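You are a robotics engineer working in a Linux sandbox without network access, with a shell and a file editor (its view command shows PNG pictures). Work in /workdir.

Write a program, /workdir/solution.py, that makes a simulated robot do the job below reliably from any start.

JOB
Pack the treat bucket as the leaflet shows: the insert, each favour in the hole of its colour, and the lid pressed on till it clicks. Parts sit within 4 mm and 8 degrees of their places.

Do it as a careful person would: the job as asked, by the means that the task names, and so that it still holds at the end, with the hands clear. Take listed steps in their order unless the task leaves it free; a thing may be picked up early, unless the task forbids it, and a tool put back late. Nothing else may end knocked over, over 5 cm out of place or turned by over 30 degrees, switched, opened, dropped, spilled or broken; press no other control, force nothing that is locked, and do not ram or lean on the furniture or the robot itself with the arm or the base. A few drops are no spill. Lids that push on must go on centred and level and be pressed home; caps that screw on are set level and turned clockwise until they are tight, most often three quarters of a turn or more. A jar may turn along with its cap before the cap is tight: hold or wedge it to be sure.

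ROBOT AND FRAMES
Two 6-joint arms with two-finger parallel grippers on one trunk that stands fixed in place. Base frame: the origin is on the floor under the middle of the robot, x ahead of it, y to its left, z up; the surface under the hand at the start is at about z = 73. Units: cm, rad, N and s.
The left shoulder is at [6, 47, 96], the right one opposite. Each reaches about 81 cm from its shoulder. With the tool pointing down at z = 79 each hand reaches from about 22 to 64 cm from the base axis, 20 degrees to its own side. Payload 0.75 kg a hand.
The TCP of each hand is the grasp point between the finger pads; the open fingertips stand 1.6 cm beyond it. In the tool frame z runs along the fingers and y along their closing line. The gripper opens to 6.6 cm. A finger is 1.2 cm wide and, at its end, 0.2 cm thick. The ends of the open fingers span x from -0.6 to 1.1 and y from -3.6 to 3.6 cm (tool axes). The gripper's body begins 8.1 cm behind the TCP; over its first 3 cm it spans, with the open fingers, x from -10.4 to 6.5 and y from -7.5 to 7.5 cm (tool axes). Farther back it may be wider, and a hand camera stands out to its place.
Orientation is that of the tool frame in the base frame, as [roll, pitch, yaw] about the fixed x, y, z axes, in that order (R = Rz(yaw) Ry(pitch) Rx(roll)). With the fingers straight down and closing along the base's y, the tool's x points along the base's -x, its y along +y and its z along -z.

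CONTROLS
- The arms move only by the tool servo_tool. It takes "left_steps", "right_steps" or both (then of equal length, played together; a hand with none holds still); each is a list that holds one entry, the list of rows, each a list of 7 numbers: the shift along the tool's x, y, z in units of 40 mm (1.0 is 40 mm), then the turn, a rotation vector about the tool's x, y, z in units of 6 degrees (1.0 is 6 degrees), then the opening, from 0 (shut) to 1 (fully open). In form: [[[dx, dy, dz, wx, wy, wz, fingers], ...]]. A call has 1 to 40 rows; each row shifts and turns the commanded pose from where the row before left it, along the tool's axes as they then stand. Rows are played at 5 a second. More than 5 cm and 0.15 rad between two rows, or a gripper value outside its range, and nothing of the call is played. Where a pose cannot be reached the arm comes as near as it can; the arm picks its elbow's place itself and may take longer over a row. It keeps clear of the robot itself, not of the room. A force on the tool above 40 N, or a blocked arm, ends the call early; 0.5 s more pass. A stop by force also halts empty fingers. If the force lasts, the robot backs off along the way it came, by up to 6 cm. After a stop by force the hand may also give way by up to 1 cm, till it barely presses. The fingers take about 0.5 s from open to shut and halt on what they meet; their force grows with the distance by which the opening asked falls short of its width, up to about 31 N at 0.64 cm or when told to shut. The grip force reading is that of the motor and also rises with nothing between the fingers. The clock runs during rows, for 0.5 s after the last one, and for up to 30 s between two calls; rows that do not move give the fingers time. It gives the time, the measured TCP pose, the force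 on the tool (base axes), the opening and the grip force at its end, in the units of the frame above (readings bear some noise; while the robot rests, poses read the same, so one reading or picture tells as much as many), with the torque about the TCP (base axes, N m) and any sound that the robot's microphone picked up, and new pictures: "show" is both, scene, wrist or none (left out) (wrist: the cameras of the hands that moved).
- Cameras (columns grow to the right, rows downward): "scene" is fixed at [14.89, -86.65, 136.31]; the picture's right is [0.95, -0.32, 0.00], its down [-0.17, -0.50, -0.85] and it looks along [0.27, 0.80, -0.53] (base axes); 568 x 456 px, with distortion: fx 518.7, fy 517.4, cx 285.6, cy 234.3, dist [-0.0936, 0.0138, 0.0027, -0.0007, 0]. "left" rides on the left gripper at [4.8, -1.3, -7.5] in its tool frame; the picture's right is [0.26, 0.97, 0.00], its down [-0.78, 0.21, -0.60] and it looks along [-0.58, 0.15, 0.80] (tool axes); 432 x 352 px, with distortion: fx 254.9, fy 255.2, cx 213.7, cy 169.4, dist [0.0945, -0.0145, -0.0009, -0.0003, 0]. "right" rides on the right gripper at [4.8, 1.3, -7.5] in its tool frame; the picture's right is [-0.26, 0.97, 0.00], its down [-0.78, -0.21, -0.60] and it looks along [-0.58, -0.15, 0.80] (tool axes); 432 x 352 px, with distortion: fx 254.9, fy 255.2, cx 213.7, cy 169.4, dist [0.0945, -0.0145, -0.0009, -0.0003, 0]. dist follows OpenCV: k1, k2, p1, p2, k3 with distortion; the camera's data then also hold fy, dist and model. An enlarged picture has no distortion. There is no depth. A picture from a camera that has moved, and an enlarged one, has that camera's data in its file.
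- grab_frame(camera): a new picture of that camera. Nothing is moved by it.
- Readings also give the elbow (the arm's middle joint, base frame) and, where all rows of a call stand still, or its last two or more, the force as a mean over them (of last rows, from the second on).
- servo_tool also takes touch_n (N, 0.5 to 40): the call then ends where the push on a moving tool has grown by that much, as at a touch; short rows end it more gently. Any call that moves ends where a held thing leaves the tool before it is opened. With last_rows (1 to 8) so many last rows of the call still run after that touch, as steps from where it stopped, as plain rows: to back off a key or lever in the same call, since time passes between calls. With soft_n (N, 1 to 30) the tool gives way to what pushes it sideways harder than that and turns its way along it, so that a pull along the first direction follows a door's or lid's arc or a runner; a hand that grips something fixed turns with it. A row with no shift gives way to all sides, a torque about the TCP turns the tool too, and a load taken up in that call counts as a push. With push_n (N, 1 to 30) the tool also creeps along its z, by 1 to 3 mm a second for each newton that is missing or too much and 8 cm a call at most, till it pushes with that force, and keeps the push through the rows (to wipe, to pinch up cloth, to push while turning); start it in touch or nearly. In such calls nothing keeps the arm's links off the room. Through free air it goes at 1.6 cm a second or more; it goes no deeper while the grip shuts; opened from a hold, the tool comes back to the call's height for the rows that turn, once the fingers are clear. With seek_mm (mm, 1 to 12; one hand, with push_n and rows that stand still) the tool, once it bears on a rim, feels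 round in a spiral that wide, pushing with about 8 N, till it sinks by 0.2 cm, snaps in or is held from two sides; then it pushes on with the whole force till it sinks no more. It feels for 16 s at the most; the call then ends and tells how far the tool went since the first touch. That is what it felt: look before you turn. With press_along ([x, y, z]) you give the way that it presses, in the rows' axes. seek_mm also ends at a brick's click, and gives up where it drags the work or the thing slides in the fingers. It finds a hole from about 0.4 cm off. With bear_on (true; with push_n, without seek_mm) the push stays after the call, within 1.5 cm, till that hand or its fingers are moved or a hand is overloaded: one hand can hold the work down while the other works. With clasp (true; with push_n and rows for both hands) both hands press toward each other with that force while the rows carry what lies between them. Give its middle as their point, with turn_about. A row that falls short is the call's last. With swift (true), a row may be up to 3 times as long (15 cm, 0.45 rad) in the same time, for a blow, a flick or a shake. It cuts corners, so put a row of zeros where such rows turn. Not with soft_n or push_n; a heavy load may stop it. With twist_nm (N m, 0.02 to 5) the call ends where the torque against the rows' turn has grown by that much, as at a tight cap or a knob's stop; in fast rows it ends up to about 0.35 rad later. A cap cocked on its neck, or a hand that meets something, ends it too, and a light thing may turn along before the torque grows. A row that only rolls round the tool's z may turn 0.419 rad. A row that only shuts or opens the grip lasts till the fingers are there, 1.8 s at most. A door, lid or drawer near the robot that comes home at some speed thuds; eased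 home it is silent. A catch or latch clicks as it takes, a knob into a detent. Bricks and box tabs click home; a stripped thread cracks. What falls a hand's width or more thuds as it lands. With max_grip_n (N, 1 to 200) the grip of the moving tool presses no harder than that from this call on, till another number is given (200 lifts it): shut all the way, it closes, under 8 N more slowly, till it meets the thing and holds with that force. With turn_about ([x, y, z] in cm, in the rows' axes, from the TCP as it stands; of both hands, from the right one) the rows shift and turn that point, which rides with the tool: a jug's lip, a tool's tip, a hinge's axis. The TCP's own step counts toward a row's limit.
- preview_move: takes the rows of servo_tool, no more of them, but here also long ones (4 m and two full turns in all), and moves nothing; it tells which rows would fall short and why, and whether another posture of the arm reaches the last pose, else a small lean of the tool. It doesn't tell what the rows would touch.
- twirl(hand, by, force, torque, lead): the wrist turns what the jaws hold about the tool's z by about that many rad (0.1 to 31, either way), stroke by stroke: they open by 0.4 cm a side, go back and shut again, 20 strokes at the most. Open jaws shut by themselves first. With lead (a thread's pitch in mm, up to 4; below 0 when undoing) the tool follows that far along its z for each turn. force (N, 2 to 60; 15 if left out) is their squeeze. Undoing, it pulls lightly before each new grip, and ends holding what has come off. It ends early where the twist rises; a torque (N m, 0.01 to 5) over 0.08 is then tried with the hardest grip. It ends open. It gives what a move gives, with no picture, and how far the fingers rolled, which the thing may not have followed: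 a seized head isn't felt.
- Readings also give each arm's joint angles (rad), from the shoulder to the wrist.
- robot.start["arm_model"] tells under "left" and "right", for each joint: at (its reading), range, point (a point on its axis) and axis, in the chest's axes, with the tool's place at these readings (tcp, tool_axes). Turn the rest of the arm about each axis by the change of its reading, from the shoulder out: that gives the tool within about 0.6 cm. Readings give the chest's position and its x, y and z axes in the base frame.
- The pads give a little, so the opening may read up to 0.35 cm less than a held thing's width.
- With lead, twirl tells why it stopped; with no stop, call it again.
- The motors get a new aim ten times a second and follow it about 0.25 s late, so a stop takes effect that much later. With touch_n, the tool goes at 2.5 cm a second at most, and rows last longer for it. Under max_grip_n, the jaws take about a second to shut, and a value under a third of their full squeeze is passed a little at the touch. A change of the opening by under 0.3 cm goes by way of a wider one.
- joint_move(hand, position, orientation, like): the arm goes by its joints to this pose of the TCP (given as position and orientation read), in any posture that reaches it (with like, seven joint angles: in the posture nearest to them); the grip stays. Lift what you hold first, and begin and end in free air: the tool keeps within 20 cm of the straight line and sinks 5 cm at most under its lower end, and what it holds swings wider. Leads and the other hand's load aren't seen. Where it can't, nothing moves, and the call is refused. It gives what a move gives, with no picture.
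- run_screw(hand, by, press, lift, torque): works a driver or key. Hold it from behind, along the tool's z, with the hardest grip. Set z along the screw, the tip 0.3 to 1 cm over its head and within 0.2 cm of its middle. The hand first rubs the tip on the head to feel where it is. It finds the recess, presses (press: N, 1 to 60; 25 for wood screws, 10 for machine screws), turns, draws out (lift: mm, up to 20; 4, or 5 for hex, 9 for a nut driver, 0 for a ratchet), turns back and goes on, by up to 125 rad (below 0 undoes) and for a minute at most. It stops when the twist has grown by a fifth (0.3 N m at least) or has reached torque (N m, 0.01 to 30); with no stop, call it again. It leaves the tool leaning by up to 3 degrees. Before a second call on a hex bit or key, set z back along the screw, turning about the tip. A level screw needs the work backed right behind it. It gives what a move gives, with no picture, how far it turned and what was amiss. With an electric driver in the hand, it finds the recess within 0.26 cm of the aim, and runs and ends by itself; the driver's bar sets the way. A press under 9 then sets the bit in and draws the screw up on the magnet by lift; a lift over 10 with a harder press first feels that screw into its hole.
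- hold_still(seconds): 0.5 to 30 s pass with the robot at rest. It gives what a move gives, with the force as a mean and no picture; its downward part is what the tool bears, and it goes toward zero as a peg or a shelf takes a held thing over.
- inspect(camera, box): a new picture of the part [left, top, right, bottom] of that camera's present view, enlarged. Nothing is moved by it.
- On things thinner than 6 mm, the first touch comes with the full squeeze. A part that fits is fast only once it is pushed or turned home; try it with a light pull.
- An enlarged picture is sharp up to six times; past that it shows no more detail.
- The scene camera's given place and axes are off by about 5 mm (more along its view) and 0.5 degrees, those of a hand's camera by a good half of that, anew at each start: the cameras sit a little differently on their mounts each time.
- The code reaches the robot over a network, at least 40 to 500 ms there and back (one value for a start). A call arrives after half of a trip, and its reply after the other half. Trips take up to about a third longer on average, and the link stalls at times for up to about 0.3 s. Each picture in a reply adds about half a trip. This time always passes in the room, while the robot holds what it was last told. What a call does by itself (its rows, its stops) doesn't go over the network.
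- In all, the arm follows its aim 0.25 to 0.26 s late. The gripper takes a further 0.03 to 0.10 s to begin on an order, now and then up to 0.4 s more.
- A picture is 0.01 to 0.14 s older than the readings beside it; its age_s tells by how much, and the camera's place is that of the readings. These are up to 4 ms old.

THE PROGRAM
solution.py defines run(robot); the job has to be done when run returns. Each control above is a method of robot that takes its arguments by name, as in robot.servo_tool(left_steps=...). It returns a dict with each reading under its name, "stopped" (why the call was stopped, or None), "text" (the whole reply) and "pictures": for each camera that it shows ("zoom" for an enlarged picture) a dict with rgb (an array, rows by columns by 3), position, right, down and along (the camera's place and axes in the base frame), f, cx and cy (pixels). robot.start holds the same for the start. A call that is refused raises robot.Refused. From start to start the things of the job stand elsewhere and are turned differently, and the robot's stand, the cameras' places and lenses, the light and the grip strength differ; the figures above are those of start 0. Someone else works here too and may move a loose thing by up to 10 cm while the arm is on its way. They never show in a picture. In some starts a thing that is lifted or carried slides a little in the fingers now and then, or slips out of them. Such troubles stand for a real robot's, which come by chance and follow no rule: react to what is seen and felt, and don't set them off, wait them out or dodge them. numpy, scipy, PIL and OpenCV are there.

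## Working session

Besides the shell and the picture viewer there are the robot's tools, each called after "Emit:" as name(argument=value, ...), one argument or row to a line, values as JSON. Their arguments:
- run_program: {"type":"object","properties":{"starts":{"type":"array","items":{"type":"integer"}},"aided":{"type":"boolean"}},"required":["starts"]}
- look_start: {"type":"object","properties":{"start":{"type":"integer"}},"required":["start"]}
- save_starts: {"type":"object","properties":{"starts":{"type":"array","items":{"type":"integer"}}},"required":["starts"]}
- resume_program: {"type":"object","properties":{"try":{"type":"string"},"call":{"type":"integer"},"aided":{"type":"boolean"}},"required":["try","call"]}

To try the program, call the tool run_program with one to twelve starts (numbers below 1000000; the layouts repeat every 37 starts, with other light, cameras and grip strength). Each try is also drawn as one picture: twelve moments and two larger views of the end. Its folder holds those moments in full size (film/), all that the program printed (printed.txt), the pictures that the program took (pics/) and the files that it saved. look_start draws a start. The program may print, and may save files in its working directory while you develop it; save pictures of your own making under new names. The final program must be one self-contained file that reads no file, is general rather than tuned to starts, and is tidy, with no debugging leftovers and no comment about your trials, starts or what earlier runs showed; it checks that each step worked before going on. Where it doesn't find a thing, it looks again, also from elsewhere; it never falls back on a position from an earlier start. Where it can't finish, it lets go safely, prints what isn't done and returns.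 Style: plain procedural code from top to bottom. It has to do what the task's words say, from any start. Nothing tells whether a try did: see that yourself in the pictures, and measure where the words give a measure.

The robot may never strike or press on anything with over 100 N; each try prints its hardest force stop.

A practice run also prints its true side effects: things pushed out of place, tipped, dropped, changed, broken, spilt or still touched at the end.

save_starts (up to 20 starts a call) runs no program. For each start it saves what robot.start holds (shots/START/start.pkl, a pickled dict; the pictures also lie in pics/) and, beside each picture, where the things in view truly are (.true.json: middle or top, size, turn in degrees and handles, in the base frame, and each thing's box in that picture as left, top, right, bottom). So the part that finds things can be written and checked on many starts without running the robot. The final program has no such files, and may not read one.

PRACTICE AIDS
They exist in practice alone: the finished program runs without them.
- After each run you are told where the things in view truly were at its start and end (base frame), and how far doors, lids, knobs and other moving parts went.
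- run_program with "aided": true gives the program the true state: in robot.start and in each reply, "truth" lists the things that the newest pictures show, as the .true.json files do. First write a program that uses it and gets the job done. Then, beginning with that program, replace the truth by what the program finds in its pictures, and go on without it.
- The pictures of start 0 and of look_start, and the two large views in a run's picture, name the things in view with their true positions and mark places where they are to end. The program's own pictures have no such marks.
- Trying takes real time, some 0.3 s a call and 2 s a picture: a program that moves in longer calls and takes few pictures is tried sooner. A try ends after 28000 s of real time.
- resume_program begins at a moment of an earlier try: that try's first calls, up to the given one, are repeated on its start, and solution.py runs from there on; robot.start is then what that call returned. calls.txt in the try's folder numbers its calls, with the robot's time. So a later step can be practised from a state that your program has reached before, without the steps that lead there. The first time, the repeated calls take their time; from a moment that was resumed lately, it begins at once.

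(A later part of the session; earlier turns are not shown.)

```bash
cd /workdir; cat src/30_vision.py
```

```text
# ---------------------------------------------------------------- pictures

def section(size, is_round, grow=0.0):
    """The outline of a part seen along its length, anticlockwise."""
    a, b = size[0] / 2 + grow, size[1] / 2 + grow
    if is_round:
        return circle(a, n=36 if a < 5 else 120)
    corners = rectangle(a, b)
    return np.linspace(corners, np.roll(corners, -1, 0), 9, endpoint=False, axis=1).reshape(-1, 3)


def hole_of(name):
    """A favour's hole in the insert's frame."""
    return turn("z", FAVOURS[name]["hole"] * 2 * np.pi / 5) @ shift(HOLE_CIRCLE, 0, DISC_HEIGHT)


def skin(name):
    """Points all over the sides of a thing."""
    return np.vstack([section(size, is_round)[::3] + [0, 0, z] for size, is_round in PARTS[name]
                      for z in np.linspace(0, size[2], int(size[2] / 1.8) + 2)])


def lens_pose(hand, q, errors):
    """A camera's pose for joint readings and errors of the joints, the camera's mount and the arm's base."""
    return (shift(*ARM[hand]["shoulder"]) @ nudge(errors[12:]) @ chain(hand, q + errors[:6])
            @ ARM[hand]["mount"] @ nudge(errors[6:12]))


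def eye(shot):
    """Where the camera truly was for a picture."""
    return lens_pose(shot["hand"], shot["q"], ARM[shot["hand"]]["errors"])


def pixels(lens, points):
    """Where points given in a camera's frame fall in its picture."""
    return points[..., :2] / np.maximum(points[..., 2:], 0.1) * lens["f"] + [lens["cx"], lens["cy"]]


def look(hand, points=None, near=None):
    """Take a picture with a hand's camera, enlarged on these points if any are given. near names a thing that is
    about to be gripped or has just been let go."""
    arm = ARM[hand]
    full = np.array(arm["lens"]["rgb"].shape[1::-1])
    low, high = np.zeros(2), full
    if points is not None:
        spots = np.clip(pixels(arm["lens"], carry(inv(lens_pose(hand, arm["q"], arm["errors"])), points)), 0, full)
        half = np.clip(np.max((spots.max(0) - spots.min(0) + 24) / full), 0.2, 1) * full / 2
        middle = np.clip((spots.max(0) + spots.min(0)) / 2, half, full - half)
        low, high = middle - half, middle + half
    picture = WORK["robot"].inspect(camera=hand, box=[int(v) for v in (*low, *high)])["pictures"]["zoom"]
    held = {arm["holds"]: tool(hand) @ arm["grasp"]} if arm["holds"] else {}
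    return dict(hand=hand, q=arm["q"], width=arm["width"], held=held, near=near or arm["holds"], maps={},
                **{key: picture[key] for key in ("rgb", "f", "cx", "cy")})


def layer(shot, kind):
    """A map of a picture: its "rgb", where it is "open" to view, or how well it shows a colour."""
    maps, balance = shot["maps"], ARM[shot["hand"]]["balance"]
    if kind in maps:
        return maps[kind]
    if kind == "rgb":
        made = cv2.GaussianBlur(shot["rgb"].astype(np.float32), (0, 0), 0.7) * np.float32(balance / 255)
    elif kind == "hsv":
        made = cv2.split(cv2.cvtColor(layer(shot, "rgb"), cv2.COLOR_RGB2HSV))
    elif kind == "open":
        made = np.ones(shot["rgb"].shape[:2], np.float32)
        to_camera = inv(ARM[shot["hand"]]["mount"] @ nudge(ARM[shot["hand"]]["errors"][6:12]))
        for finger in finger_corners(shot["width"]):
            cv2.fillConvexPoly(made, cv2.convexHull(pixels(shot, carry(to_camera, finger)).astype(np.int32)), 0)
    elif kind == "white":
        _, saturation, value = layer(shot, "hsv")
        made = ramp(saturation, 0.38, 0.26) * ramp(value, 0.3, 0.42) * (1 - layer(shot, "mat"))
    else:
        hue, saturation, value = layer(shot, "hsv")
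        middle, width, least = COLOURS[kind]
        made = (ramp(abs((hue - middle + 180) % 360 - 180), 1.3 * width, 0.9 * width)
                * ramp(saturation, 0.7 * least, least) * ramp(value, 0.07, 0.13))
    maps[kind] = made
    return made


def sample(shot, kind, spots):
    """A map's values at pixels; zero outside the picture."""
    image = layer(shot, kind)
    flat = np.resize(spots.astype(np.float32), (spots.size // 2048 + 1, 1024, 2))
    values = cv2.remap(image, flat, None, cv2.INTER_LINEAR).reshape(-1, *image.shape[2:])
    return values[:spots.size // 2].reshape(spots.shape[:-1] + image.shape[2:])


# ---------------------------------------------------------------- measuring by edges

def sides_of(polygon):
    """The middle, the direction and the outward normal of each side."""
    along = np.roll(polygon, -1, 0) - polygon
    way = along / np.linalg.norm(along, axis=1, keepdims=True)
    return polygon + along / 2, way, np.cross(way, [0, 0, 1])


def prism_edges(size, is_round, viewpoint, bottom=0.0, stripes=()):
    """The silhouette of an upright part, and the borders of its white stripes."""
    up, rounding = np.array([0.0, 0.0, 1.0]), 0.05 if is_round else 0.0
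    polygon = section(size, is_round)
    middles, way, out = sides_of(polygon)
    sight = viewpoint - middles
    facing = np.sum(sight * out, 1) / np.linalg.norm(sight[:, :2], axis=1)
    edges = []
    for z, sign in ((bottom, -1), (size[2], 1)):
        rim = (facing > 0) != (sign * (viewpoint[2] - z) > 0)
        edges.append(((middles + z * up - rounding * (out + sign * up))[rim], way[rim], out[rim] + sign * up))
    heights = np.arange(bottom + 0.4, size[2] - (1.6 if is_round and stripes else 0.2), 0.4)[:, None] * up
    for i in np.flatnonzero((facing > 0) != np.roll(facing > 0, 1)):
        edges.append((polygon[i] + heights, up + 0 * heights, out[i] + out[i - 1] + 0 * heights))
    front = (facing > 0.3) & (abs(out[:, 1]) * size[1] < 1.1 * size[0])     # narrow faces are plain
    for low, high in stripes:
        edges += [(middles[front] + z * up, way[front], sign * up + 0 * way[front]) for z, sign in ((low, 1), (high, -1))]
    return [np.vstack(column) for column in zip(*edges)]


def outline(name, viewpoint):
    """A thing's edges in its own frame: lists of the colour inside, points, directions and outward directions."""
    if name == "insert":
        return [(favour["colour"], *sides_of(carry(hole_of(other), section(*PARTS[other][0], RING_WIDTH))))
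                for other, favour in FAVOURS.items()]
    if name == "bucket":
        return [("white", *sides_of(circle(RIM_RADIUS, RIM_HEIGHT - 0.15, 120)))]
    if name == "lid":
        ring, knob = PARTS["lid"]
        middles, way, out = sides_of(circle(ring[0][0] / 2 - 0.65, ring[0][2], 60))
        return [("orange", *prism_edges(*ring, viewpoint)), ("orange", middles, way, -out),
                ("green", *prism_edges(*knob, viewpoint, bottom=ring[0][2]))]
    size, is_round = PARTS[name][0]
    if name == "holder":
        return [("wood", *prism_edges(size, is_round, viewpoint))]
    label = (0.4, size[2] - 1.6) if is_round else (0.0, size[2])
    stripes = np.interp([[0.099, 0.144], [0.877, 0.902]], [0, 1], label).tolist()
    return [(FAVOURS[name]["colour"], *prism_edges(size, is_round, viewpoint, stripes=stripes))]


def unhidden(name, points, viewpoint, things):
    """Which of these points on a thing the other things leave in sight."""
    ways = viewpoint - points
    ways /= np.linalg.norm(ways, axis=1, keepdims=True)
    rays = points[:, None] + np.arange(0.3, 15, 0.6)[:, None] * ways[:, None]
    gaps = [gap_to_thing(rays, other, pose, slice(other == name, None)) for other, pose in things.items()
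            if other != "lid" and (other != name or name == "insert")]
    return np.min([np.ones(rays.shape[:2]), *gaps], (0, 2)) > 0


def edge_planes(name, shot, camera, pose, reach):
    """Look for a thing's edges within reach cm. Gives, per edge point in view, the point, the plane through the
    camera in which the picture has it, and whether it was found there."""
    to_camera, columns = inv(camera) @ pose, []
    for colour, points, way, out in outline(name, inv(to_camera)[:3, 3]):
        rays = carry(to_camera, points)
        normals = np.cross(rays, way @ to_camera[:3, :3].T)
        normals *= np.sign(np.sum(normals * (out @ to_camera[:3, :3].T), 1, keepdims=True))
        across = normals[:, :2] / np.maximum(np.linalg.norm(normals[:, :2], axis=1, keepdims=True), 1e-9)
        spots = pixels(shot, rays)
        shown = sample(shot, "open", spots[:, None] + [[-4], [4]] * across[:, None]).min(1) > 0.9
        shown[shown] = unhidden(name, carry(pose, points[shown]), camera[:3, 3], {**POSE, **shot["held"], name: pose})
        if not shown.any():
            continue
        points, across, spots = points[shown], across[shown], spots[shown]
        span = int(np.clip(reach * shot["f"] / np.median(rays[shown, 2]), 2, 60))
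        offsets = np.arange(-span - 3, span + 4)
        line = spots[:, None] + offsets[:, None] * across[:, None]
        rgb, inside = np.sqrt(sample(shot, "rgb", line)), sample(shot, colour, line)
        if name == shot["near"] and name in FAVOURS:      # seen so nearly edge on, its gloss hides its colour
            inside = np.maximum(inside, 0.3)
        steps = np.linalg.norm(rgb[:, 2:] - rgb[:, :-2], axis=2)
        peaks = (steps[:, 2:-2] >= steps[:, 1:-3]) & (steps[:, 2:-2] > steps[:, 3:-1])
        merit = peaks * np.minimum(steps[:, 2:-2], 0.15) * np.maximum(inside[:, :-6], inside[:, 1:-5]) * (1 - 0.7 * inside[:, 6:])
        k, i = np.argmax(merit * (1 - 0.5 * abs(offsets[3:-3]) / span), 1), np.arange(len(points))
        a, b, c = steps[i, k + 1], steps[i, k + 2], steps[i, k + 3]
        edge = spots + (offsets[k + 3] + np.clip(0.5 * (a - c) / np.minimum(a - 2 * b + c, -1e-6), -1, 1))[:, None] * across
        planes = np.c_[across, -np.sum(across * (edge - [shot["cx"], shot["cy"]]), 1) / shot["f"]]
        planes = (planes / np.linalg.norm(planes, axis=1, keepdims=True)) @ camera[:3, :3].T
        columns.append((points, np.c_[planes, -planes @ camera[:3, 3]], merit[i, k] > 0.015))
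    return [np.concatenate(column) for column in zip(*columns)] or [np.zeros((0, 3)), np.zeros((0, 4)), np.zeros(0, bool)]


def fit(name, shots, guess, spread, reach=0.8):
    """Refine a pose on the edges in some pictures. spread tells how far each of its six steps may be off the guess.
    Gives the pose, the share of the edges in view that bear it out, and the uncertainty of the six steps."""
    pose, cameras, prior = guess, [eye(shot) for shot in shots], np.diag(1 / np.square(spread))
    coarse = max(np.linalg.norm(guess[:3, 3] - camera[:3, 3]) / shot["f"] for camera, shot in zip(cameras, shots))
    for within in np.maximum(reach * np.array([1, 0.8, 0.6, 0.4, 0.25, 0.15]), max(0.15, 2 * coarse)):
        points, planes, found = [np.concatenate(column) for column in zip(
            *[edge_planes(name, shot, camera, pose, within) for camera, shot in zip(cameras, shots)])]
        for _ in range(5):
            miss = np.sum(planes[:, :3] * carry(pose, points), 1) + planes[:, 3]
            normals = planes[:, :3] @ pose[:3, :3]
            slopes = np.c_[normals, np.cross(points, normals)]
            weighted = slopes.T * found / (1 + (miss / (within / 4)) ** 2) ** 2 / (within / 4) ** 2
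            doubt = np.linalg.inv(weighted @ slopes + prior)
            pose = pose @ nudge(-doubt @ (weighted @ miss + prior @ steps_of(inv(guess) @ pose)))
    support = np.sum(found & (abs(miss) < max(0.06, coarse))) / max(len(found), 40)
    return pose, support, np.sqrt(np.diag(doubt))
```

```bash
cd /workdir; cat src/35_find.py src/40_plan.py
```

```text
# ---------------------------------------------------------------- finding things

def probes(name):
    """Where a thing shows which colour (weight above zero) or does not: lists of colour, weight and points."""
    if name == "insert":
        return [(favour["colour"], 0.2, carry(hole_of(other), section(*PARTS[other][0], RING_WIDTH / 2)[::3]))
                for other, favour in FAVOURS.items()]
    if name == "bucket":
        return [("white", 1, circle(RIM_RADIUS - 0.6, RIM_HEIGHT, 24)), ("white", -0.9, circle(RIM_RADIUS + 0.8, RIM_HEIGHT, 24)),
                ("orange", 0.6, circle(RIM_RADIUS - 0.7, RIM_HEIGHT - 4, 12))]
    size, is_round = PARTS[name][0]
    if name == "lid":
        return [("orange", 0.7, circle(size[0] / 2 - 0.3, size[2], 24)), ("orange", -0.7, circle(size[0] / 2 - 2, size[2], 12)),
                ("mat", 0.15, circle(size[0] / 2 + 2, 0, 12)), ("green", 0.15, circle(0.3, 2.5, 3))]
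    if name == "holder":
        return [("wood", 1, section(size, False, -0.7) + [0, 0, size[2]]), ("wood", -1, section(size, False, 1.2))]
    colour, radius = FAVOURS[name]["colour"], size[0] / 2
    core = np.vstack([circle(0.5 * radius, z, 3) for z in np.linspace(0.6, size[2] - 0.3, 8)])
    around = np.vstack([circle(size[1] / 2 + 1.5, z, 6) for z in np.linspace(-1, size[2] + 1, 4)])
    return [(colour, 1.3, core), (colour, -0.8, around)]


def likeness(shots, pattern, places, turned):
    """How well the pictures show a pattern of probes, turned one way, at each of these places."""
    total = np.zeros(len(places))
    for colour, weight, points in pattern:
        points, shown, hits = places[:, None] + carry(turned, points), 0, 0
        for shot in shots:
            spots = pixels(shot, carry(inv(eye(shot)), points))
            in_view = sample(shot, "open", spots)
            shown, hits = shown + in_view.mean(1), hits + (in_view * sample(shot, colour, spots)).mean(1)
        total += weight * hits / np.maximum(shown, 0.8)
    return total


def search(name, shots, places, turns):
    """The likeliest poses among all these places and turns, as (likeness, pose)."""
    pattern, found = probes(name), []
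    first = [(pattern[0][0], 1, pattern[0][2][::7])]
    for turned in turns:
        kept = places[np.argsort(-likeness(shots, first, places, turned))[:1200]]
        scores = likeness(shots, pattern, kept, turned)
        found += [(scores[i], shift(*kept[i]) @ turned) for i in np.argsort(-scores)[:150]]
    return found


def ring_pairs(shot):
    """Poses of the insert that put two of its rings on two patches of their colours, as (likeness, pose)."""
    camera, patches, found = eye(shot), [], []
    drop = BOARD_Z + DISC_HEIGHT - camera[2, 3]
    for name, favour in FAVOURS.items():
        mask = (layer(shot, favour["colour"]) > 0.4).astype(np.uint8)
        for x, y, w, h, area in cv2.connectedComponentsWithStats(mask)[2][1:]:
            ray = camera[:3, :3] @ [(x + w / 2 - shot["cx"]) / shot["f"], (y + h / 2 - shot["cy"]) / shot["f"], 1]
            if area > 15 and 1.5 < max(w, h) / shot["f"] * drop / ray[2] < 7:
                patches.append((complex(*hole_of(name)[:2, 3]), complex(*ray[:2]) * drop / ray[2]))
    for (a, p), (b, q) in itertools.combinations(patches, 2):
        if a != b and 0.78 < abs((q - p) / (b - a)) < 1.25:
            scale, yaw = abs((q - p) / (b - a)), np.angle((q - p) / (b - a))
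            middle = p / scale - a * np.exp(1j * yaw)
            place = camera[:3, 3] + [middle.real, middle.imag, drop / scale - DISC_HEIGHT]
            found.append((likeness([shot], probes("insert"), place[None], turn("z", yaw))[0], shift(*place) @ turn("z", yaw)))
    return found


def stands(pose):
    return pose[2, 2] > 0.97


def leeway(name, pose, slack=1.5):
    """How far a thing at rest may be from a guess of its pose: by slack sideways, but little in height and tilt."""
    upward = abs(pose[2, :3]) > 0.7
    spread = np.r_[np.where(upward, 0.25 if stands(pose) else 0.6, slack), np.where(upward, 0.3, 0.015 if stands(pose) else 0.06)]
    return spread * [1, 1, 1, 1, 1, 0.01 if PARTS[name][0][1] and name != "insert" else 1]


def variants(name, pose):
    """The turns and flips of a thing that look much alike from afar."""
    size, is_round = PARTS[name][0]
    if name not in FAVOURS or (is_round and stands(pose)):
        return [pose]
    if stands(pose):
        return list(pose @ turn("z", np.arange(6) * np.pi / (12 if size[0] == size[1] else 6)))
    ends = [pose, pose @ shift(z=size[2]) @ turn("x", np.pi)]
    return ends + [end @ turn("z", np.pi / 2) for end in ends if size[0] != size[1]]


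def best_fit(name, shots, guesses, spread=None):
    """Fit the likeliest distinct guesses. Gives the pose with the most support, and that support."""
    tried, results = [], [(None, 0.0)]
    for score, pose in sorted(guesses, key=lambda guess: -guess[0]):
        ends = carry(pose, np.array([[0, 0, 0], [3, 0, 10]]))
        if score < 0.25 or len(tried) == 4 or max(support for _, support in results) > 0.8:
            break
        if all(np.abs(ends - other).max() > 1.2 for other in tried):
            tried.append(ends)
            results += [fit(name, shots, guess, leeway(name, guess) if spread is None else spread, 1.0)[:2]
                        for guess in variants(name, pose)]
    return max(results, key=lambda result: result[1])


def locate(name, shots, near=None):
    """Search pictures for a thing, standing or else lying, anywhere or near a place. Gives its pose or None."""
    x, y = mesh(np.arange(14, 76, 0.6), np.arange(-64, 60, 0.6))
    places, (size, _) = np.c_[x, y, np.full(len(x), BOARD_Z)], PARTS[name][0]
    if "holder" in POSE:
        on_board = carry(inv(POSE["holder"] @ shift(*BOARD_FROM_HOLDER)), places)
        places = places[(abs(on_board[:, 0]) < BOARD_SIZE[0] / 2) & (gap_to_room(places + [0, 0, 4]) > 0)]
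    if near is not None:
        places = places[np.linalg.norm(places[:, :2] - near[:2], axis=1) < 22]
    if name == "insert":
        pose, support = best_fit(name, shots, sum(map(ring_pairs, shots), []), [1.5, 1.5, 3, 0.1, 0.1, 0.2])
    elif name == "holder":
        pose, support = best_fit(name, shots, search(name, shots, places[::2], turn("z", np.arange(-0.48, 0.5, 0.06))))
    else:
        pose, support = best_fit(name, shots, search(name, shots, places, [np.eye(4)]))
    if name in FAVOURS and support < 0.7:
        lying = turn("z", np.arange(16) * np.pi / 16) @ turn("y", np.pi / 2) @ shift(z=-size[2] / 2)
        other = best_fit(name, shots, search(name, shots, places + [0, 0, size[0] / 2 - 0.4], lying))
        pose, support = max((pose, support), other, key=lambda result: result[1])
    dbg('locate', name, None if pose is None else pose[:3, 3], None if pose is None else pose[:3, 2], float(support))
    return pose if support > 0.4 else None


# ---------------------------------------------------------------- calibrating

def add_sighting(shot, pose, doubt):
    """Note where a camera has the insert. Sightings of one stay share the insert's place."""
    WORK["sightings"].append((shot["hand"], shot["q"], inv(eye(shot)) @ pose, len(WORK["stays"]) - 1,
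                              np.hypot(doubt, [0.02, 0.02, 0.03, 0.001, 0.001, 0.001])))


def balance_colours(shot, pose):
    """Set a camera's white balance by the insert's dark disc."""
    spots = pixels(shot, carry(inv(eye(shot)) @ pose, circle(7.0, DISC_HEIGHT)))
    gains = DISC_COLOUR / np.median(sample(shot, "rgb", spots)[sample(shot, "open", spots) > 0.9], 0)
    ARM[shot["hand"]]["balance"] *= (gains / gains.mean()) ** 0.5


def calibrate():
    """Fit both arms' errors and the insert's places to the sightings. A stay is the insert's x, y, height over the
    board and yaw, and how well that height is known."""
    hands, angles, seen, stays, doubts = (np.array(column) for column in zip(*WORK["sightings"]))
    usual = np.tile([0.01, 0.005, 0.007, 0.04, 0.04, 0.04, 0.2, 0.2, 0.35, 0.004, 0.004, 0.004,
                     0.6, 0.6, 0.6, 0.005, 0.005, 0.005], 2)

    def residuals(x):
        places, cameras = x[36:].reshape(-1, 4), np.zeros_like(seen)
        for hand, errors in zip(HANDS, x[:36].reshape(2, 18)):
            cameras[hands == hand] = lens_pose(hand, angles[hands == hand], errors)
        inserts = shift(places[:, 0], places[:, 1], BOARD_Z + places[:, 2]) @ turn("z", places[:, 3])
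        misfits = steps_of(inv(inserts[stays]) @ cameras @ seen) / doubts
        return np.r_[np.ravel(misfits / (1 + np.mean(misfits ** 2, 1, keepdims=True) / 9) ** 0.25), x[:36] / usual,
                     places[:, 2] / [stay[4] for stay in WORK["stays"]]]

    x = np.r_[ARM["left"]["errors"], ARM["right"]["errors"], np.ravel([stay[:4] for stay in WORK["stays"]])]
    x = least_squares(residuals, x, x_scale="jac", max_nfev=20).x
    for hand, errors in zip(HANDS, x[:36].reshape(2, 18)):
        ARM[hand].update(errors=errors, base=shift(*ARM[hand]["shoulder"]) @ nudge(errors[12:]))
    for stay, place in zip(WORK["stays"], x[36:].reshape(-1, 4)):
        stay[:4] = place
    POSE["insert"] = shift(x[-4], x[-3], BOARD_Z + x[-2]) @ turn("z", x[-1])
    return np.sqrt(np.mean(residuals(x)[:6 * len(seen)].reshape(-1, 6) ** 2, 1))


# ---------------------------------------------------------------- keeping clear

def gap_to_part(points, size, is_round):
    """The distance from points to an upright part; below zero inside it."""
    x, y, z = np.moveaxis(points, -1, 0)
    beyond = np.stack(([np.hypot(x, y) - size[0] / 2] if is_round else [abs(x) - size[0] / 2, abs(y) - size[1] / 2])
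                      + [abs(z - size[2] / 2) - size[2] / 2])
    return np.linalg.norm(np.maximum(beyond, 0), axis=0) + np.minimum(beyond.max(0), 0)


def gap_to_thing(points, name, pose, parts=slice(None)):
    points = carry(inv(pose), points)
    if name == "bucket":
        radius, z = np.hypot(points[..., 0], points[..., 1]), points[..., 2]
        wall = np.interp(z, [0, RIM_HEIGHT], [FLOOR_RADIUS, RIM_RADIUS - 0.15])
        return np.hypot(radius - wall, np.maximum(z - RIM_HEIGHT + 0.15, 0)) - 0.15
    return np.min([np.full(points.shape[:-1], 99.0)] + [gap_to_part(points, *part) for part in PARTS[name][parts]], 0)


def gap_to_room(points):
    """The distance to the table, the board, the leaflet and the robot's stand. Until the board is found, anything
    may stand on the table."""
    x, z = points[..., 0], points[..., 2]
    stand = np.maximum(x - 15, z - BOARD_Z - 13)
    if "holder" not in POSE:
        return np.min([stand, z - BOARD_Z - 16, np.maximum(55 - x, z - BOARD_Z - 29)], 0)
    board = carry(inv(POSE["holder"] @ shift(*BOARD_FROM_HOLDER, -BOARD_SIZE[2])), points)
    leaflet = carry(inv(POSE["holder"] @ shift(*LEAFLET_FROM_HOLDER)), points)
    before = leaflet[..., 2] * np.sin(LEAFLET_LEAN) - (leaflet[..., 0] + LEAFLET_SIZE[0] / 2) * np.cos(LEAFLET_LEAN)
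    return np.min([stand, board[..., 2], gap_to_part(board, BOARD_SIZE, False),
                   np.maximum(gap_to_part(leaflet, LEAFLET_SIZE, False), before) - 0.7], 0)


def gripper_gap(poses, opening, gripped=None):
    """How far the gripper stays from everything at each pose, the part that it grips aside."""
    z = np.linspace(FINGER[-1, 0], FINGER[0, 0], 10)
    x0, x1, y0, y1 = (np.interp(z, FINGER[::-1, 0], column) for column in FINGER[::-1, 1:].T)
    balls = np.vstack([BODY] + [np.c_[x, side * (opening / 2 + y), z, 0 * z]
                                for x in (x0, (x0 + x1) / 2, x1) for y in (y0, y1) for side in (1, -1)])
    points = carry(poses, balls[:, :3])
    gaps = [gap_to_thing(points, name, pose, slice(-1 if name == gripped else None)) for name, pose in POSE.items()]
    return (np.min([gap_to_room(points), *gaps], 0) - balls[:, 3]).min(-1)


def thing_gap(name, poses):
    """How far a thing would stay from the other things at each pose."""
    points = carry(poses, skin(name))
    return np.min([gap_to_thing(points, other, pose) for other, pose in POSE.items() if other != name], (0, -1))


def path_gap(hand, path):
    arm, poses = ARM[hand], forward(hand, path)
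    gaps = gripper_gap(poses, max(arm["opening"], arm["width"]))
    if arm["holds"]:
        load = poses @ arm["grasp"]
        gaps = np.min([gaps, thing_gap(arm["holds"], load), gap_to_room(carry(load, skin(arm["holds"]))).min(-1)], 0)
    return gaps


def rise(hand, pose, heights):
    """Joint angles that take the lowest point straight up from a pose, the tool leaning as its reach demands."""
    tip = carry(pose, lowest_point(hand)[None])[0]
    about = shift(*tip) @ turn("z", bearing(hand, pose[:3, 3] - WRIST_TO_TCP * pose[:3, 2]))
    leans = about @ turn("y", -np.arange(0, 0.9, 0.01)) @ inv(about) @ pose
    choices = shift(z=heights)[:, None] @ leans
    reach = stretch(hand, choices)
    most = max(UPPER_ARM + FOREARM - 1.0, stretch(hand, pose) + 0.01)
    q = inverse(hand, choices[np.arange(len(heights)), np.argmin(np.maximum(reach, most), 1)])
    last = inverse(hand, pose)
    for row in q:       # past a straight wrist, the same pose is nearer with the forearm rolled the other way
        other = row * [1, 1, 1, 1, -1, 1] - np.pi * np.sign(row) * [0, 0, 0, 1, 0, 1]
        last = row[:] = min(row, other, key=lambda angles: abs(angles - last).sum())
    return q


def route(hand, goal):
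    """The lowest way up over all things, across and down to a pose that keeps well clear; a short way may be straight.
    Gives its joint angles, or None."""
    start, best = tool(hand), (-0.3, None)
    ends = carry(np.array([start, goal]), lowest_point(hand)[None])[:, 0]
    tips, short = ends[:, 2], np.linalg.norm(ends[0, :2] - ends[1, :2]) < 1.5
    for level in [-np.inf] * int(short) + list(np.arange(CLEAR_Z, BOARD_Z + 39, 2.5)):
        up, down = (rise(hand, pose, np.linspace(0, height, int(height / 1.2) + 2))
                    for pose, height in zip((start, goal), np.maximum(level - tips, 0)))
        n = int(np.max(abs(down[-1] - up[-1]) / [0.03, 0.03, 0.04, 0.07, 0.06, 0.09])) + 2
        path = np.vstack([up, np.linspace(up[-1], down[-1], n), down[::-1]])
        gaps = path_gap(hand, path)
        tips_on_way = carry(forward(hand, path), lowest_point(hand)[None])[:, 0]
        wanted = np.full(len(path), 2.0)
        for end in (0, -1):     # near its ends the way need only be as free as they are
            aside = np.linalg.norm((tips_on_way - tips_on_way[end])[:, :2], axis=1) + 5 * abs(path - path[end])[:, 5]
            wanted = np.minimum(wanted, min(gaps[end] - 0.1, 0.15) + 0.5 * aside)
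        spare = np.min(gaps - wanted) - 9 * (abs(path[:, 3:]).max() > 3.0)
        if spare >= 0:
            return path
        best = max(best, (spare, path), key=lambda choice: choice[0])
    return best[1]


def travel(hand, goal):
    """Take the tool to a pose, gently at both ends. Tells whether it got there."""
    if ARM[hand]["adrift"] and path_gap(hand, joints(hand)[None])[0] > 1:
        take_over(hand)
    path = route(hand, goal)
    if path is None:
        dbg('NO ROUTE', hand, goal[:3, 3])
        return False
    marks = carry(forward(hand, path), np.array([lowest_point(hand), [0, 0, -WRIST_TO_TCP], [15, 0, -10], [0, 15, -10]]))
    lengths = np.linalg.norm(np.diff(marks, axis=0), axis=-1).max(1) + 1e-9
    gone = np.r_[0, np.cumsum(lengths)]
    pace = np.clip(0.8 + 0.5 * np.minimum(gone, gone[-1] - gone), 0, 3.5)
    pace = np.minimum(pace, 1.0 + 0.8 * np.maximum(path_gap(hand, path), 0))
    rows = np.r_[0, np.cumsum(lengths / pace[1:])]
    times = np.linspace(0, rows[-1], int(rows[-1]) + 2)[1:]
    stopped, _ = follow(hand, np.stack([np.interp(times, rows, column) for column in path.T], 1))
    return not stopped


def park(hand):
    """Draw a hand back to its own side, with its camera on the bucket."""
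    place, turned = ARM[hand]["shoulder"] + [24, 3 * SIDE[hand], 12], pointing(0.1 * SIDE[hand])
    if "bucket" in POSE:
        x, y, z = POSE["bucket"][:3, 3] + [0, 0, RIM_HEIGHT - 4] - place
        turned = pointing(np.arctan2(y, x), np.clip(np.arctan2(np.hypot(x, y), -z) - 0.45, 0, 0.8))
    goal = shift(*place) @ turned
    return np.abs(inverse(hand, goal) - joints(hand)).max() < 0.15 or travel(hand, goal)


def other_hand(hand):
    return HANDS[hand == "left"]


# ---------------------------------------------------------------- looking round

def survey(hand, aside=0.0):
    """Pictures of a hand's half of the table from several places."""
    shots = []
    park(other_hand(hand))
    for radius, turned, lean in ([(27, 0.2, -0.1), (42, 0.6, -0.05), (33, 1.05, -0.15)]):
        yaw = SIDE[hand] * (turned + aside)
        goal = shift(*ARM[hand]["shoulder"]) @ turn("z", yaw) @ shift(radius, 0, 14) @ pointing(0, lean)
        if travel(hand, goal):
            shots.append(look(hand))
    return shots


def views_of(hand, points, distances, count=1500):
    """Random poses in which a hand can stand and has all these points in its picture, clear of its fingers."""
    arm, middle, draw = ARM[hand], points.mean(0), WORK["dice"].uniform
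    turns = (pointing(bearing(hand, middle) + draw(-0.6, 0.6, count), draw(-0.3, 0.8, count)) @ turn("z", draw(-1.8, 1.8, count)))
    rays = np.c_[draw(-0.15, 0.15, count), draw(-0.4, 0.0, count), np.ones(count)]
    ahead = carry(arm["mount"], rays / np.linalg.norm(rays, axis=1, keepdims=True) * draw(*distances, (count, 1)))
    poses = shift(*(middle - carry(turns, ahead[:, None])[:, 0]).T) @ turns
    poses = poses[(ease(hand, poses) > 1.5) & (inverse(hand, poses)[:, 4] > 0.3)]
    blank = dict(arm["lens"], hand=hand, width=arm["width"], maps={})
    poses = poses[sample(blank, "open", pixels(blank, carry(inv(poses @ arm["mount"]), points))).mean(1) > 0.95]
    return poses[gripper_gap(poses, FULL_OPENING) > 3]


def calibrate_on_insert(hand):
    """Sight the insert from unlike poses. Tells whether enough sightings were had."""
    park(other_hand(hand))
    taken, used = 0, [joints(hand)]
    for _ in range(10):
        disc = carry(POSE["insert"], circle(6.8, DISC_HEIGHT, 12))
        poses = views_of(hand, disc, (24, 40))
        if not len(poses):
            break
        angles = inverse(hand, poses)
        apart = np.linalg.norm((angles[:, None] - used) * [2, 1.5, 1, 1, 1, 0.7], axis=-1).min(1)
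        used.append(angles[np.argmax(apart)])
        if not travel(hand, poses[np.argmax(apart)]):
            continue
        shot = look(hand, carry(POSE["insert"], circle(8.0 if taken > 1 else 11.0, DISC_HEIGHT, 12)))
        pose = locate("insert", [shot])
        if pose is not None:
            pose, support, doubt = fit("insert", [shot], pose, [1, 1, 3, 0.1, 0.1, 0.1], 0.4)
            if support > 0.5:
                add_sighting(shot, pose, doubt)
                balance_colours(shot, pose)
                m = calibrate()
                dbg('calib', hand, float(support), m, POSE['insert'][:3, 3])
                taken += 1
        if taken == 7:
            break
    return taken >= 5
```

```bash
cd /workdir; cat src/45_choose.py
```

```text
def symmetries(name):
    """The turns about its length that leave a thing looking the same."""
    size, is_round = PARTS[name][0]
    count = 24 if is_round else 4 if size[0] == size[1] else 2
    return turn("z", np.arange(count) * 2 * np.pi / count)


def sight(hand, name, near=False):
    """Measure a thing from where the hand is. Tells whether it was seen about where it was thought to be."""
    known, results = POSE[name], []
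    shot = look(hand, carry(known, skin(name) * [1.15, 1.15, 1]), near and name)
    for guess in [known] if near else variants(name, known):
        pose, support, _ = fit(name, [shot], guess, leeway(name, guess, 1.0))
        results.append((pose, support + 0.03 * (not results)))
        if stands(guess) and support > 0.85:
            break
    pose, support = max(results, key=lambda result: result[1])
    if not PARTS[name][0][1]:
        pose = max(pose @ symmetries(name), key=lambda alike: alike[:3, 0] @ known[:3, 0])
    dbg('sight', hand, name, shot['id'], (pose - known)[:3, 3], np.degrees(steps_of(inv(known) @ pose)[3:]), np.array([r[1] for r in results]))
    if support > 0.55:
        POSE[name] = pose
    return support > 0.55


def view(hand, name, like):
    """Go to a pose, near to some joint angles, from which a thing shows well. Tells whether there was one."""
    points = carry(POSE[name], np.vstack([edges[1] for edges in outline(name, np.array([0.0, 0.0, 60.0]))])[::4])
    poses = views_of(hand, points, (22, 38), 3000)
    poses = poses[carry(poses, lowest_point(hand)[None])[:, 0, 2] > CLEAR_Z]
    way = np.linalg.norm((inverse(hand, poses) - like) * [2, 1.5, 1, 1, 1, 0.4], axis=1)
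    order = np.argsort(way)[:60]
    if not len(order):
        return False
    shown = [unhidden(name, points, (poses[i] @ ARM[hand]["mount"])[:3, 3], POSE).mean() for i in order]
    return travel(hand, poses[order[np.argmax(shown - 0.3 * way[order])]])


def bucket_moved(hand):
    """Check on the bucket with a parked hand. If it has been moved, note that for all that is in it."""
    known = POSE["bucket"]
    shot = look(hand, carry(known, circle(RIM_RADIUS + 11, RIM_HEIGHT, 12)))
    pose, support, _ = fit("bucket", [shot], known, leeway("bucket", known), 1.0)
    dbg('watch', hand, shot['id'], (pose - known)[:3, 3], float(support))
    if support < 0.5:
        pose = locate("bucket", [shot], known[:3, 3])
    if pose is None or np.linalg.norm((pose - known)[:2, 3]) < 1.5:
        return False
    dbg('BUCKET MOVED', (pose - known)[:3, 3])
    for name in ["bucket", *WORK["packed"]]:
        POSE[name] = shift(*(pose - known)[:2, 3]) @ POSE[name]
    return True


def find_again(hand, name):
    """Look for a thing that is not where it was: near there, then all over the table. Tells whether it was found."""
    shots, last = [], WORK.get("last seen")
    if last is not None:
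        around = last * [1, 1, 0] + circle(9, BOARD_Z + 4, 8)
        for _ in range(2):
            poses = views_of(hand, around, (36, 48))
            if len(poses) and travel(hand, poses[np.argsort(abs(inverse(hand, poses) - joints(hand)).sum(1))[len(poses) // 4 * len(shots)]]):
                shots.append(look(hand))
    pose = locate(name, shots, last) if shots else None
    for aside in (0.0, 0.2, -0.2):
        if pose is None:
            pose = locate(name, survey(hand, aside) + survey(other_hand(hand), aside))
    if pose is not None:
        POSE[name] = pose
    return pose is not None


# ---------------------------------------------------------------- choosing grips and places

def grip_width(name, grips):
    size, is_round = PARTS[name][-1]
    return np.full(grips.shape[:-2], size[0]) if is_round else abs(grips[..., 0, 1]) * size[0] + abs(grips[..., 1, 1]) * size[1]


def grips_on(name):
    """The ways to grip a thing near its top, as tool poses in its frame, and how far each leans."""
    size, is_round = PARTS[name][-1]
    yaws = np.arange(24) * np.pi / 12 if is_round else np.arange(4) * np.pi / 2
    if stands(POSE[name]):
        yaw, lean, depth, back = mesh(yaws, np.radians(np.arange(-20, 66, 5)), [0.8 if name == "lid" else 1.3], [0])
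    else:
        yaw, lean, depth, back = mesh(yaws, np.radians([-75, -65, -55, -45, 45, 55, 65, 75]), [2, 3.5], [0, 0.4, 0.8, 1.1])
    grips = shift(z=size[2] - depth) @ pointing(yaw, lean) @ shift(-0.25, 0, -back)
    level = abs((POSE[name] @ grips)[:, 2, 1]) < 0.2
    return grips[level], lean[level]


def strain(hand, poses):
    """The cost of holding the arm in each pose."""
    spare = ease(hand, poses)
    return np.where(spare > 0, 2 * ramp(spare, 2.5, 0) + 0.1 * abs(inverse(hand, poses)[..., 5]), np.inf)


def crowding(name, poses, openings):
    """The cost of having the gripper so near to other things, at each pose and on the way down to it."""
    gaps = np.zeros(len(poses))
    for opening in np.unique(openings.round(1)):
        alike = openings.round(1) == opening
        gaps[alike] = gripper_gap(shift(z=np.array([0, 2, 4.5]))[:, None] @ poses[alike], opening, name).min(0)
    return np.where(gaps > 0.02, 4 * ramp(gaps, 1.2, 0) ** 2, np.inf)


def final_places(name):
    """The poses, all equally right, in which a thing is packed, and their costs."""
    if name in FAVOURS:
        place = POSE["insert"] @ hole_of(name) @ shift(z=INSERT_FLOOR - DISC_HEIGHT)
    else:
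        place = shift(*POSE["bucket"][:2, 3], BOARD_Z + (BUCKET_FLOOR if name == "insert" else RIM_HEIGHT - LID_OVERLAP))
    return place @ symmetries(name), np.zeros(len(symmetries(name)))


def resting_places(name):
    """Free places on the board from which the hand that is nearer to the bucket can take a thing, and their costs."""
    radius, bucket = PARTS[name][0][0][1] / 2, POSE["bucket"][:3, 3]
    x, y = mesh(*[np.arange(radius + 2 - side / 2, side / 2 - radius - 2, 1.5) for side in BOARD_SIZE[:2]])
    places = POSE["holder"] @ shift(*BOARD_FROM_HOLDER) @ shift(x, y)
    places = shift(places[:, 0, 3], places[:, 1, 3], BOARD_Z)
    shoulder = min((arm["shoulder"] for arm in ARM.values()), key=lambda place: np.linalg.norm(place - bucket))
    reach, way = (np.linalg.norm((places[:, :3, 3] - place)[:, :2], axis=1) for place in (shoulder, bucket))
    gaps = np.minimum(thing_gap(name, places), gap_to_room(carry(places, circle(radius, 8, 12))).min(-1))
    room = 1.0 if name == "insert" else 2.5
    costs = 0.4 * np.maximum(reach - 54, 0) + 3 * ramp(gaps, room + 3.5, room) + 0.03 * way
    kept = np.flatnonzero((gaps > room) & (way > RIM_RADIUS) & (reach < 68))
    kept = kept[WORK["dice"].permutation(len(kept))[:150]]
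    turns = turn("z", np.arange(24) * np.pi / 12)
    return (places[kept, None] @ turns).reshape(-1, 4, 4), np.repeat(costs[kept], 24)


def best_way(hand, name, grips, grip_costs, places, place_costs):
    """The cheapest pair of a grip and a place to put a thing with it, as (cost, grip, place)."""
    costs = np.stack([place_costs + cost + strain(hand, places @ grip) for grip, cost in zip(grips, grip_costs)], 1)
    order, best = np.argsort(costs, None), (np.inf, None, None)
    for first in range(0, min(len(order), 6000), 300):
        i, j = np.unravel_index(order[first:first + 300], costs.shape)
        if costs[i[0], j[0]] >= best[0]:
            break
        full = costs[i, j] + crowding(name, places[i] @ grips[j], grip_width(name, grips[j]) + 0.8)
        k = np.argmin(full)
        best = min(best, (full[k], grips[j[k]], places[i[k]]), key=lambda way: way[0])
    return best


def choose(name):
    """How to move a thing next: (cost, hand, grip, place, whether that is its final place)."""
    grips, leans = grips_on(name)
    ways, resting = [(np.inf, None, None, None, False)], resting_places(name)
    for hand in HANDS:
        costs = strain(hand, POSE[name] @ grips)
        can = np.isfinite(costs)
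        costs[can] += crowding(name, POSE[name] @ grips[can], grip_width(name, grips[can]) + 1.6)
        least, most = (-0.27, 0.1) if name in FAVOURS else (-0.3, 0.6)      # a favour's foot has to be in the picture
        for final, places, lean_costs in ((True, final_places(name), (leans / 0.15) ** 2 + 99 * ((leans < least) | (leans > most))),
                                          (False, resting, 5 + 1.5 * abs(leans) + (leans < 0))):
            total = costs + lean_costs + (not stands(POSE[name])) * 3 * (1 + (POSE[name] @ grips)[:, 2, 2])
            kept = np.argsort(total)[:200 if final else 50]
            kept = kept[total[kept] < 50]
            if len(kept) and len(places[0]):
                cost, grip, place = best_way(hand, name, grips[kept], total[kept], *places)
                ways.append((cost, hand, grip, place, final))
    return min(ways, key=lambda way: way[0])
```

```bash
cd /workdir; cat src/50_main.py; cat dev/logwrap.py dev/d.sh dev/v.py
```

```text
# ---------------------------------------------------------------- handling

def above(hand, pose, height):
    return forward(hand, rise(hand, pose, np.array([height]))[0])


def load(hand):
    """Where the thing in a hand is."""
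    return tool(hand) @ ARM[hand]["grasp"]


def holding(hand):
    """Whether the fingers still have their thing between them."""
    arm = ARM[hand]
    return abs(arm["width"] + 0.1 - grip_width(arm["holds"], inv(arm["grasp"]))) < 0.5


def shifted(before, after):
    """Whether two poses differ so much that a plan made for the one does not hold for the other."""
    return np.abs(steps_of(inv(before) @ after) / [1, 1, 1, 0.15, 0.15, 0.15]).max() > 1


def pick(hand, name, grip):
    """Grip a thing. Tells whether it is held; if not, what was seen of it is noted for a new plan."""
    arm, width, planned = ARM[hand], float(grip_width(name, grip)), POSE[name]
    if not (park(other_hand(hand)) and set_opening(hand, width + 1.6)):
        return False
    if view(hand, name, inverse(hand, planned @ grip)) and not sight(hand, name):
        del POSE[name]
        return False
    if shifted(planned, POSE[name]) or not approach(hand, above(hand, POSE[name] @ grip, 4.5)):
        return False
    if not sight(hand, name, True):
        del POSE[name]
        return False
    goal = POSE[name] @ grip
    if shifted(planned, POSE[name]):
        return False
    if not (settle(hand, above(hand, goal, 4.0), 0.3) and glide(hand, goal, 0.7) and settle(hand, goal, 0.15)):
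        dbg('approach failed', (tool(hand) - goal)[:3, 3])
        return False
    dbg('at grip', steps_of(inv(goal) @ tool(hand)))
    set_opening(hand, 0.0, 0.4)
    dbg('gripped', name, arm['width'], width, steps_of(inv(goal) @ tool(hand)))
    grasp = inv(tool(hand)) @ POSE[name]
    grasp[1, 3] = inv(grip)[1, 3]
    arm.update(holds=name, grasp=grasp)
    if not holding(hand):
        let_go(hand)
        return False
    del POSE[name]
    return glide(hand, above(hand, tool(hand), 2.5), 0.5, False)


def approach(hand, goal):
    """Go high over a pose, see that the bucket is still where it was, and come down. Tells whether all that went."""
    height = CLEAR_Z - carry(goal, lowest_point(hand)[None])[0, 2]
    return (travel(hand, above(hand, goal, max(height, 0))) and not bucket_moved(other_hand(hand))
            and (height < 0.5 or travel(hand, goal)))


def let_go(hand):
    """Ease off, open the fingers gently and draw them up, clear of the thing."""
    arm = ARM[hand]
    play(hand, [chain(hand, arm["q"] + lag(hand, 0, arm["q"]))])
    POSE[arm["holds"]], arm["holds"] = load(hand), None
    set_opening(hand, arm["width"] + 1.0, 0.4)
    glide(hand, above(hand, tool(hand), 5.0), 0.6)


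def measure_load(hand, shots):
    """Find how the held thing sits in the fingers. Tells whether the pictures show it."""
    name, known = ARM[hand]["holds"], load(hand)
    twist = 0.003 if PARTS[name][0][1] and name != "insert" else 0.1
    pose, support, doubt = fit(name, shots, known, [0.5, 0.5, 0.3, 0.05, 0.05, twist], 0.6)
    dbg('load', name, [s['id'] for s in shots], (pose - known)[:3, 3], np.degrees(steps_of(inv(known) @ pose)[3:]), float(support), doubt[:3])
    if support > 0.5:
        ARM[hand]["grasp"] = inv(tool(hand)) @ pose
    return support > 0.5


def creep(hand, place, drop, steer=True):
    """Lower a held thing by drop cm and put right what it is off its place sideways. The wrist does that, as it has
    the least friction. Tells whether the move ran."""
    change = inverse(hand, shift(z=-drop) @ tool(hand)) - joints(hand)
    trials = joints(hand) + change + np.vstack([np.zeros(6), 1e-4 * np.eye(6)[3:]])
    misses = steps_of(inv(place) @ forward(hand, trials) @ ARM[hand]["grasp"])[:, [0, 1, 5]]
    change[3:] -= steer * np.clip(np.linalg.solve((misses[1:] - misses[0]).T / 1e-4, misses[0]), -0.02, 0.02)
    return inch(hand, change)


def off(hand, place):
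    """How the held thing lies against a place: its shift in the base frame, and its turn."""
    return np.r_[(load(hand) - place)[:3, 3], steps_of(inv(place) @ load(hand))[3:]]


def lower(hand, place, depth, force, step):
    """Creep straight down until the held thing is depth cm under a place, pushing by about force N at the most.
    Tells whether nothing was in its way."""
    slack, unhindered, free = 0.8, np.inf, True     # slack: how much farther to command without the thing following
    while off(hand, place)[2] > -depth:
        before = off(hand, place)[2]
        if not creep(hand, place, step, free):
            return False
        gone, push = before - off(hand, place)[2], WORK["reply"][hand + "_wrist_force"][2]
        free = gone > 0.6 * step
        slack, unhindered = (0.6, min(unhindered, push)) if free else (slack - step + gone, unhindered)
        dbg('  creep', off(hand, place)[:3], np.degrees(off(hand, place)[3:]), slack, np.array(WORK['reply'][hand + '_wrist_force']))
        if slack < 0 or (not free and push > unhindered + force):
            return False
    return True


def centre(hand, place):
    """Bring the held thing right over a place."""
    for _ in range(6):
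        if np.abs(off(hand, place)[[0, 1, 5]] / [0.06, 0.06, 0.012]).max() < 1 or not creep(hand, place, 0.03):
            break
        dbg('  align', off(hand, place)[:3], np.degrees(off(hand, place)[3:]))


def hover(hand, place, height, **options):
    """Bring the held thing to a height over a place."""
    goal = shift(z=height) @ place @ inv(ARM[hand]["grasp"])
    return glide(hand, goal, 0.7, **options) and settle(hand, goal, 0.2)


def land(hand, place):
    """Lower the held thing until it stands. Tells whether it then is at the place."""
    if hover(hand, place, 0.7, touch_n=12):
        lower(hand, place, 0.7, 4, 0.22)
    dbg('landed', off(hand, place)[:3], np.degrees(off(hand, place)[3:]))
    return holding(hand) and abs(off(hand, place)[2]) < 0.6


def set_down(hand, place):
    """Stand the held thing on the board."""
    arm = ARM[hand]
    if not (approach(hand, above(hand, place @ inv(arm["grasp"]), 3.0)) and holding(hand)):
        return False
    return measure_load(hand, [look(hand, carry(load(hand), skin(arm["holds"])))]) and land(hand, place)


def lower_insert(hand, place):
    if not (approach(hand, above(hand, place @ inv(ARM[hand]["grasp"]), CLEAR_Z - place[2, 3])) and holding(hand)):
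        return False
    return (measure_load(hand, [look(hand)]) and hover(hand, place, RIM_HEIGHT + 0.5)
            and hover(hand, place, 6.0, touch_n=12) and land(hand, place))


def aim(hand, target, place, close):
    """See the held thing and its target together. Gives the place on the target as it now is, or None."""
    known = POSE[target]
    shots = [look(hand)] + [look(hand, carry(place, circle(3.0)))] if close else [look(hand)]
    pose, support, doubt = fit(target, shots, known, leeway(target, known, 1.0), 0.8)
    dbg('aim', target, (pose - known)[:3, 3], np.degrees(steps_of(inv(known) @ pose)[3:]), float(support), doubt[:3])
    if support < 0.5 or not measure_load(hand, shots):
        return None
    POSE[target] = pose
    return pose @ inv(known) @ place


def slot_favour(hand, place):
    mouth = place @ shift(z=DISC_HEIGHT - INSERT_FLOOR)
    if not (approach(hand, above(hand, mouth @ inv(ARM[hand]["grasp"]), 3.0)) and holding(hand)):
        return False
    mouth = aim(hand, "insert", mouth, False)
    for attempt in range(5):
        if mouth is None or not hover(hand, mouth, 0.9):
            return False
        mouth = aim(hand, "insert", mouth, True)
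        if mouth is None:
            return False
        centre(hand, mouth)
        if lower(hand, mouth, 0.7, 8, 0.15):
            return land(hand, mouth @ shift(z=INSERT_FLOOR - DISC_HEIGHT))
        dbg('BLOCKED', look(hand, carry(mouth, circle(3.0)))['id'])
    return False


def press_lid(hand, place):
    if not (approach(hand, above(hand, place @ inv(ARM[hand]["grasp"]), 4.0)) and holding(hand)):
        return False
    place = aim(hand, "bucket", place, False)
    if place is None or not hover(hand, place, 2.0):
        return False
    place = aim(hand, "bucket", place, False)
    if place is None:
        return False
    centre(hand, place)
    lower(hand, place, 0.6, 5, 0.15)
    look(hand)
    for force in (8, 15, 22, 30):
        play(hand, [ARM[hand]["command"]] * 8, push_n=force)
        dbg('press', force, off(hand, place)[:3], np.degrees(off(hand, place)[3:]), WORK['reply']['text'][-400:])
        if 'click' in WORK['reply']['text']:
            break
    ARM[hand].update(command=read_pose(WORK['reply'], hand), adrift=True)
    return True


def put(hand, place, final):
    """Put the held thing at a place; if that fails, at its final place or on the board as things then are.
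    Tells whether it is at its final place."""
    name = ARM[hand]["holds"]
    for attempt in range(5):
        method = dict(insert=lower_insert, lid=press_lid).get(name, slot_favour) if final else set_down
        if place is not None and method(hand, place):
            let_go(hand)
            return final
        dbg('PUT FAILED', ARM[hand]['width'])
        if not holding(hand):
            break
        final = final and attempt < 2
        places = final_places(name) if final else resting_places(name)
        place = best_way(hand, name, inv(ARM[hand]["grasp"])[None], [0], *places)[2]
    if holding(hand):
        let_go(hand)
    ARM[hand]["holds"] = None
    return False


def pack(name):
    """Take a thing to its place, by way of the board if need be. Tells whether it was seen there."""
    hand = "right"
    for _ in range(10):
        if name not in POSE and not find_again(hand, name):
            return False
        cost, hand, grip, place, final = choose(name)
        dbg('CHOOSE', name, float(cost), hand, final, None if hand is None else (place[:3, 3], round(float(np.degrees(np.arctan2(-grip[2, 0], -grip[2, 2]))))))
        if hand is None:
            return False
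        WORK["last seen"] = POSE[name][:3, 3]
        if pick(hand, name, grip) and put(hand, place, final):
            return sight(hand, name, True) or True
    return False


def look_round():
    """Calibrate both arms and find the things. Tells whether that worked."""
    shots = survey("right") + survey("left")
    pose = next((pose for pose in (locate("insert", [shot]) for shot in shots[::-1]) if pose is not None), None)
    POSE["insert"] = pose
    WORK["stays"].append([*pose[:2, 3], 0, yaw_of(pose), 0.01])
    if not all(calibrate_on_insert(hand) for hand in HANDS):
        return False
    for name in ["holder", "bucket", "lid", *FAVOURS]:
        pose = locate(name, shots)
        if pose is not None:
            POSE[name] = pose
        elif not find_again("right", name):
            return False
    return view("right", "bucket", joints("right")) and sight("right", "bucket")


def run(robot):
    set_up(robot)
    if look_round():
        for name in ["insert", *FAVOURS, "lid"]:
            if not pack(name):
                print("failed", name)
                break
            WORK["packed"].append(name)
    for hand in HANDS:
        park(hand)


# ======== development only ========
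import pickle as _pk, time as _tm, traceback as _tb
_LOG = dict(shots=[], events=[], calls=[])
_OUT = []
def dbg(*a):
    np.set_printoptions(precision=2, suppress=True, linewidth=220)
    _OUT.append('[%d %.0fs] ' % (len(_LOG['calls']), _LOG.get('t', 0)) + ' '.join(('%.2f' % x if isinstance(x, float) else str(x)) for x in a))
class _Robot:
    def __init__(s, r): s._r = r; s.start = r.start; s.Refused = r.Refused
    def __getattr__(s, n):
        f = getattr(s._r, n)
        def g(**k):
            r = f(**k)
            _LOG['t'] = r.get('time', _LOG.get('t', 0))
            _LOG['calls'].append((n, k, {a: b for a, b in r.items() if a not in ('pictures',)}))
            if r.get('truth'): _LOG['truth'] = {t['name']: t for t in r['truth']}
            if r.get('stopped'): dbg('STOPPED', r['stopped'])
            for key in r:
                if 'sound' in key or 'hear' in key: dbg('SOUND', key, r[key])
            return r
        return g
_look = look
def look(*a, **k):
    s = _look(*a, **k)
    _LOG['shots'].append(dict({a: b for a, b in s.items() if a != 'maps'}, eye=eye(s), call=len(_LOG['calls']), truth=_LOG.get('truth'),
        pose={a: b.copy() for a, b in POSE.items()}, holds=ARM[s['hand']]['holds'], grasp=ARM[s['hand']]['grasp']))
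    s['id'] = len(_LOG['shots']) - 1
    return s
_run = run
def run(robot):
    try:
        _run(_Robot(robot))
    except Exception:
        dbg(_tb.format_exc()); print(_tb.format_exc()[-600:])
    finally:
        open('dbg.txt', 'w').write('\n'.join(_OUT) + '\n')
        _LOG['arm'] = ARM; _LOG['start'] = {k: v for k, v in robot.start.items()}; _LOG['work'] = {k: v for k, v in WORK.items() if k != 'robot'}
        _pk.dump(_LOG, open('log.pkl', 'wb'))
#!/bin/bash
# d.sh RUN [pattern to start from] : the log without the routine lines
grep -v "calib\|locate\|creep\|align\|at grip" /workdir/runs/$1/dbg.txt | sed -n "/${2:-.}/,\$p" | sed 's/array(//; s/  */ /g' | cut -c1-${4:-170} | head -${3:-60}
# python dev/v.py RUN id id ... : shots with the poses believed when they were taken (or after, with +)
from rl import *
def items(s): return [(k,v) for k,v in {**s['pose'],**s['held']}.items()]
if __name__=='__main__':
    ims=[]
    for a in sys.argv[1:]:
        if 'start' in a: L=load(a); S=L['shots']; continue
        i=int(a.strip('+r')); s=S[i]
        it=[] if a.endswith('r') else items(S[min(i+1,len(S)-1)]) if a.endswith('+') else items(s)
        ims.append(draw(s,it,cam=s['eye'],text='%d:%s %s'%(L['n'],a,s['hand'])))
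    mont(ims,'/workdir/out/a.png',min(len(ims),3 if len(ims) in (3,5,6,9) else 4 if len(ims)>4 else 2))
```

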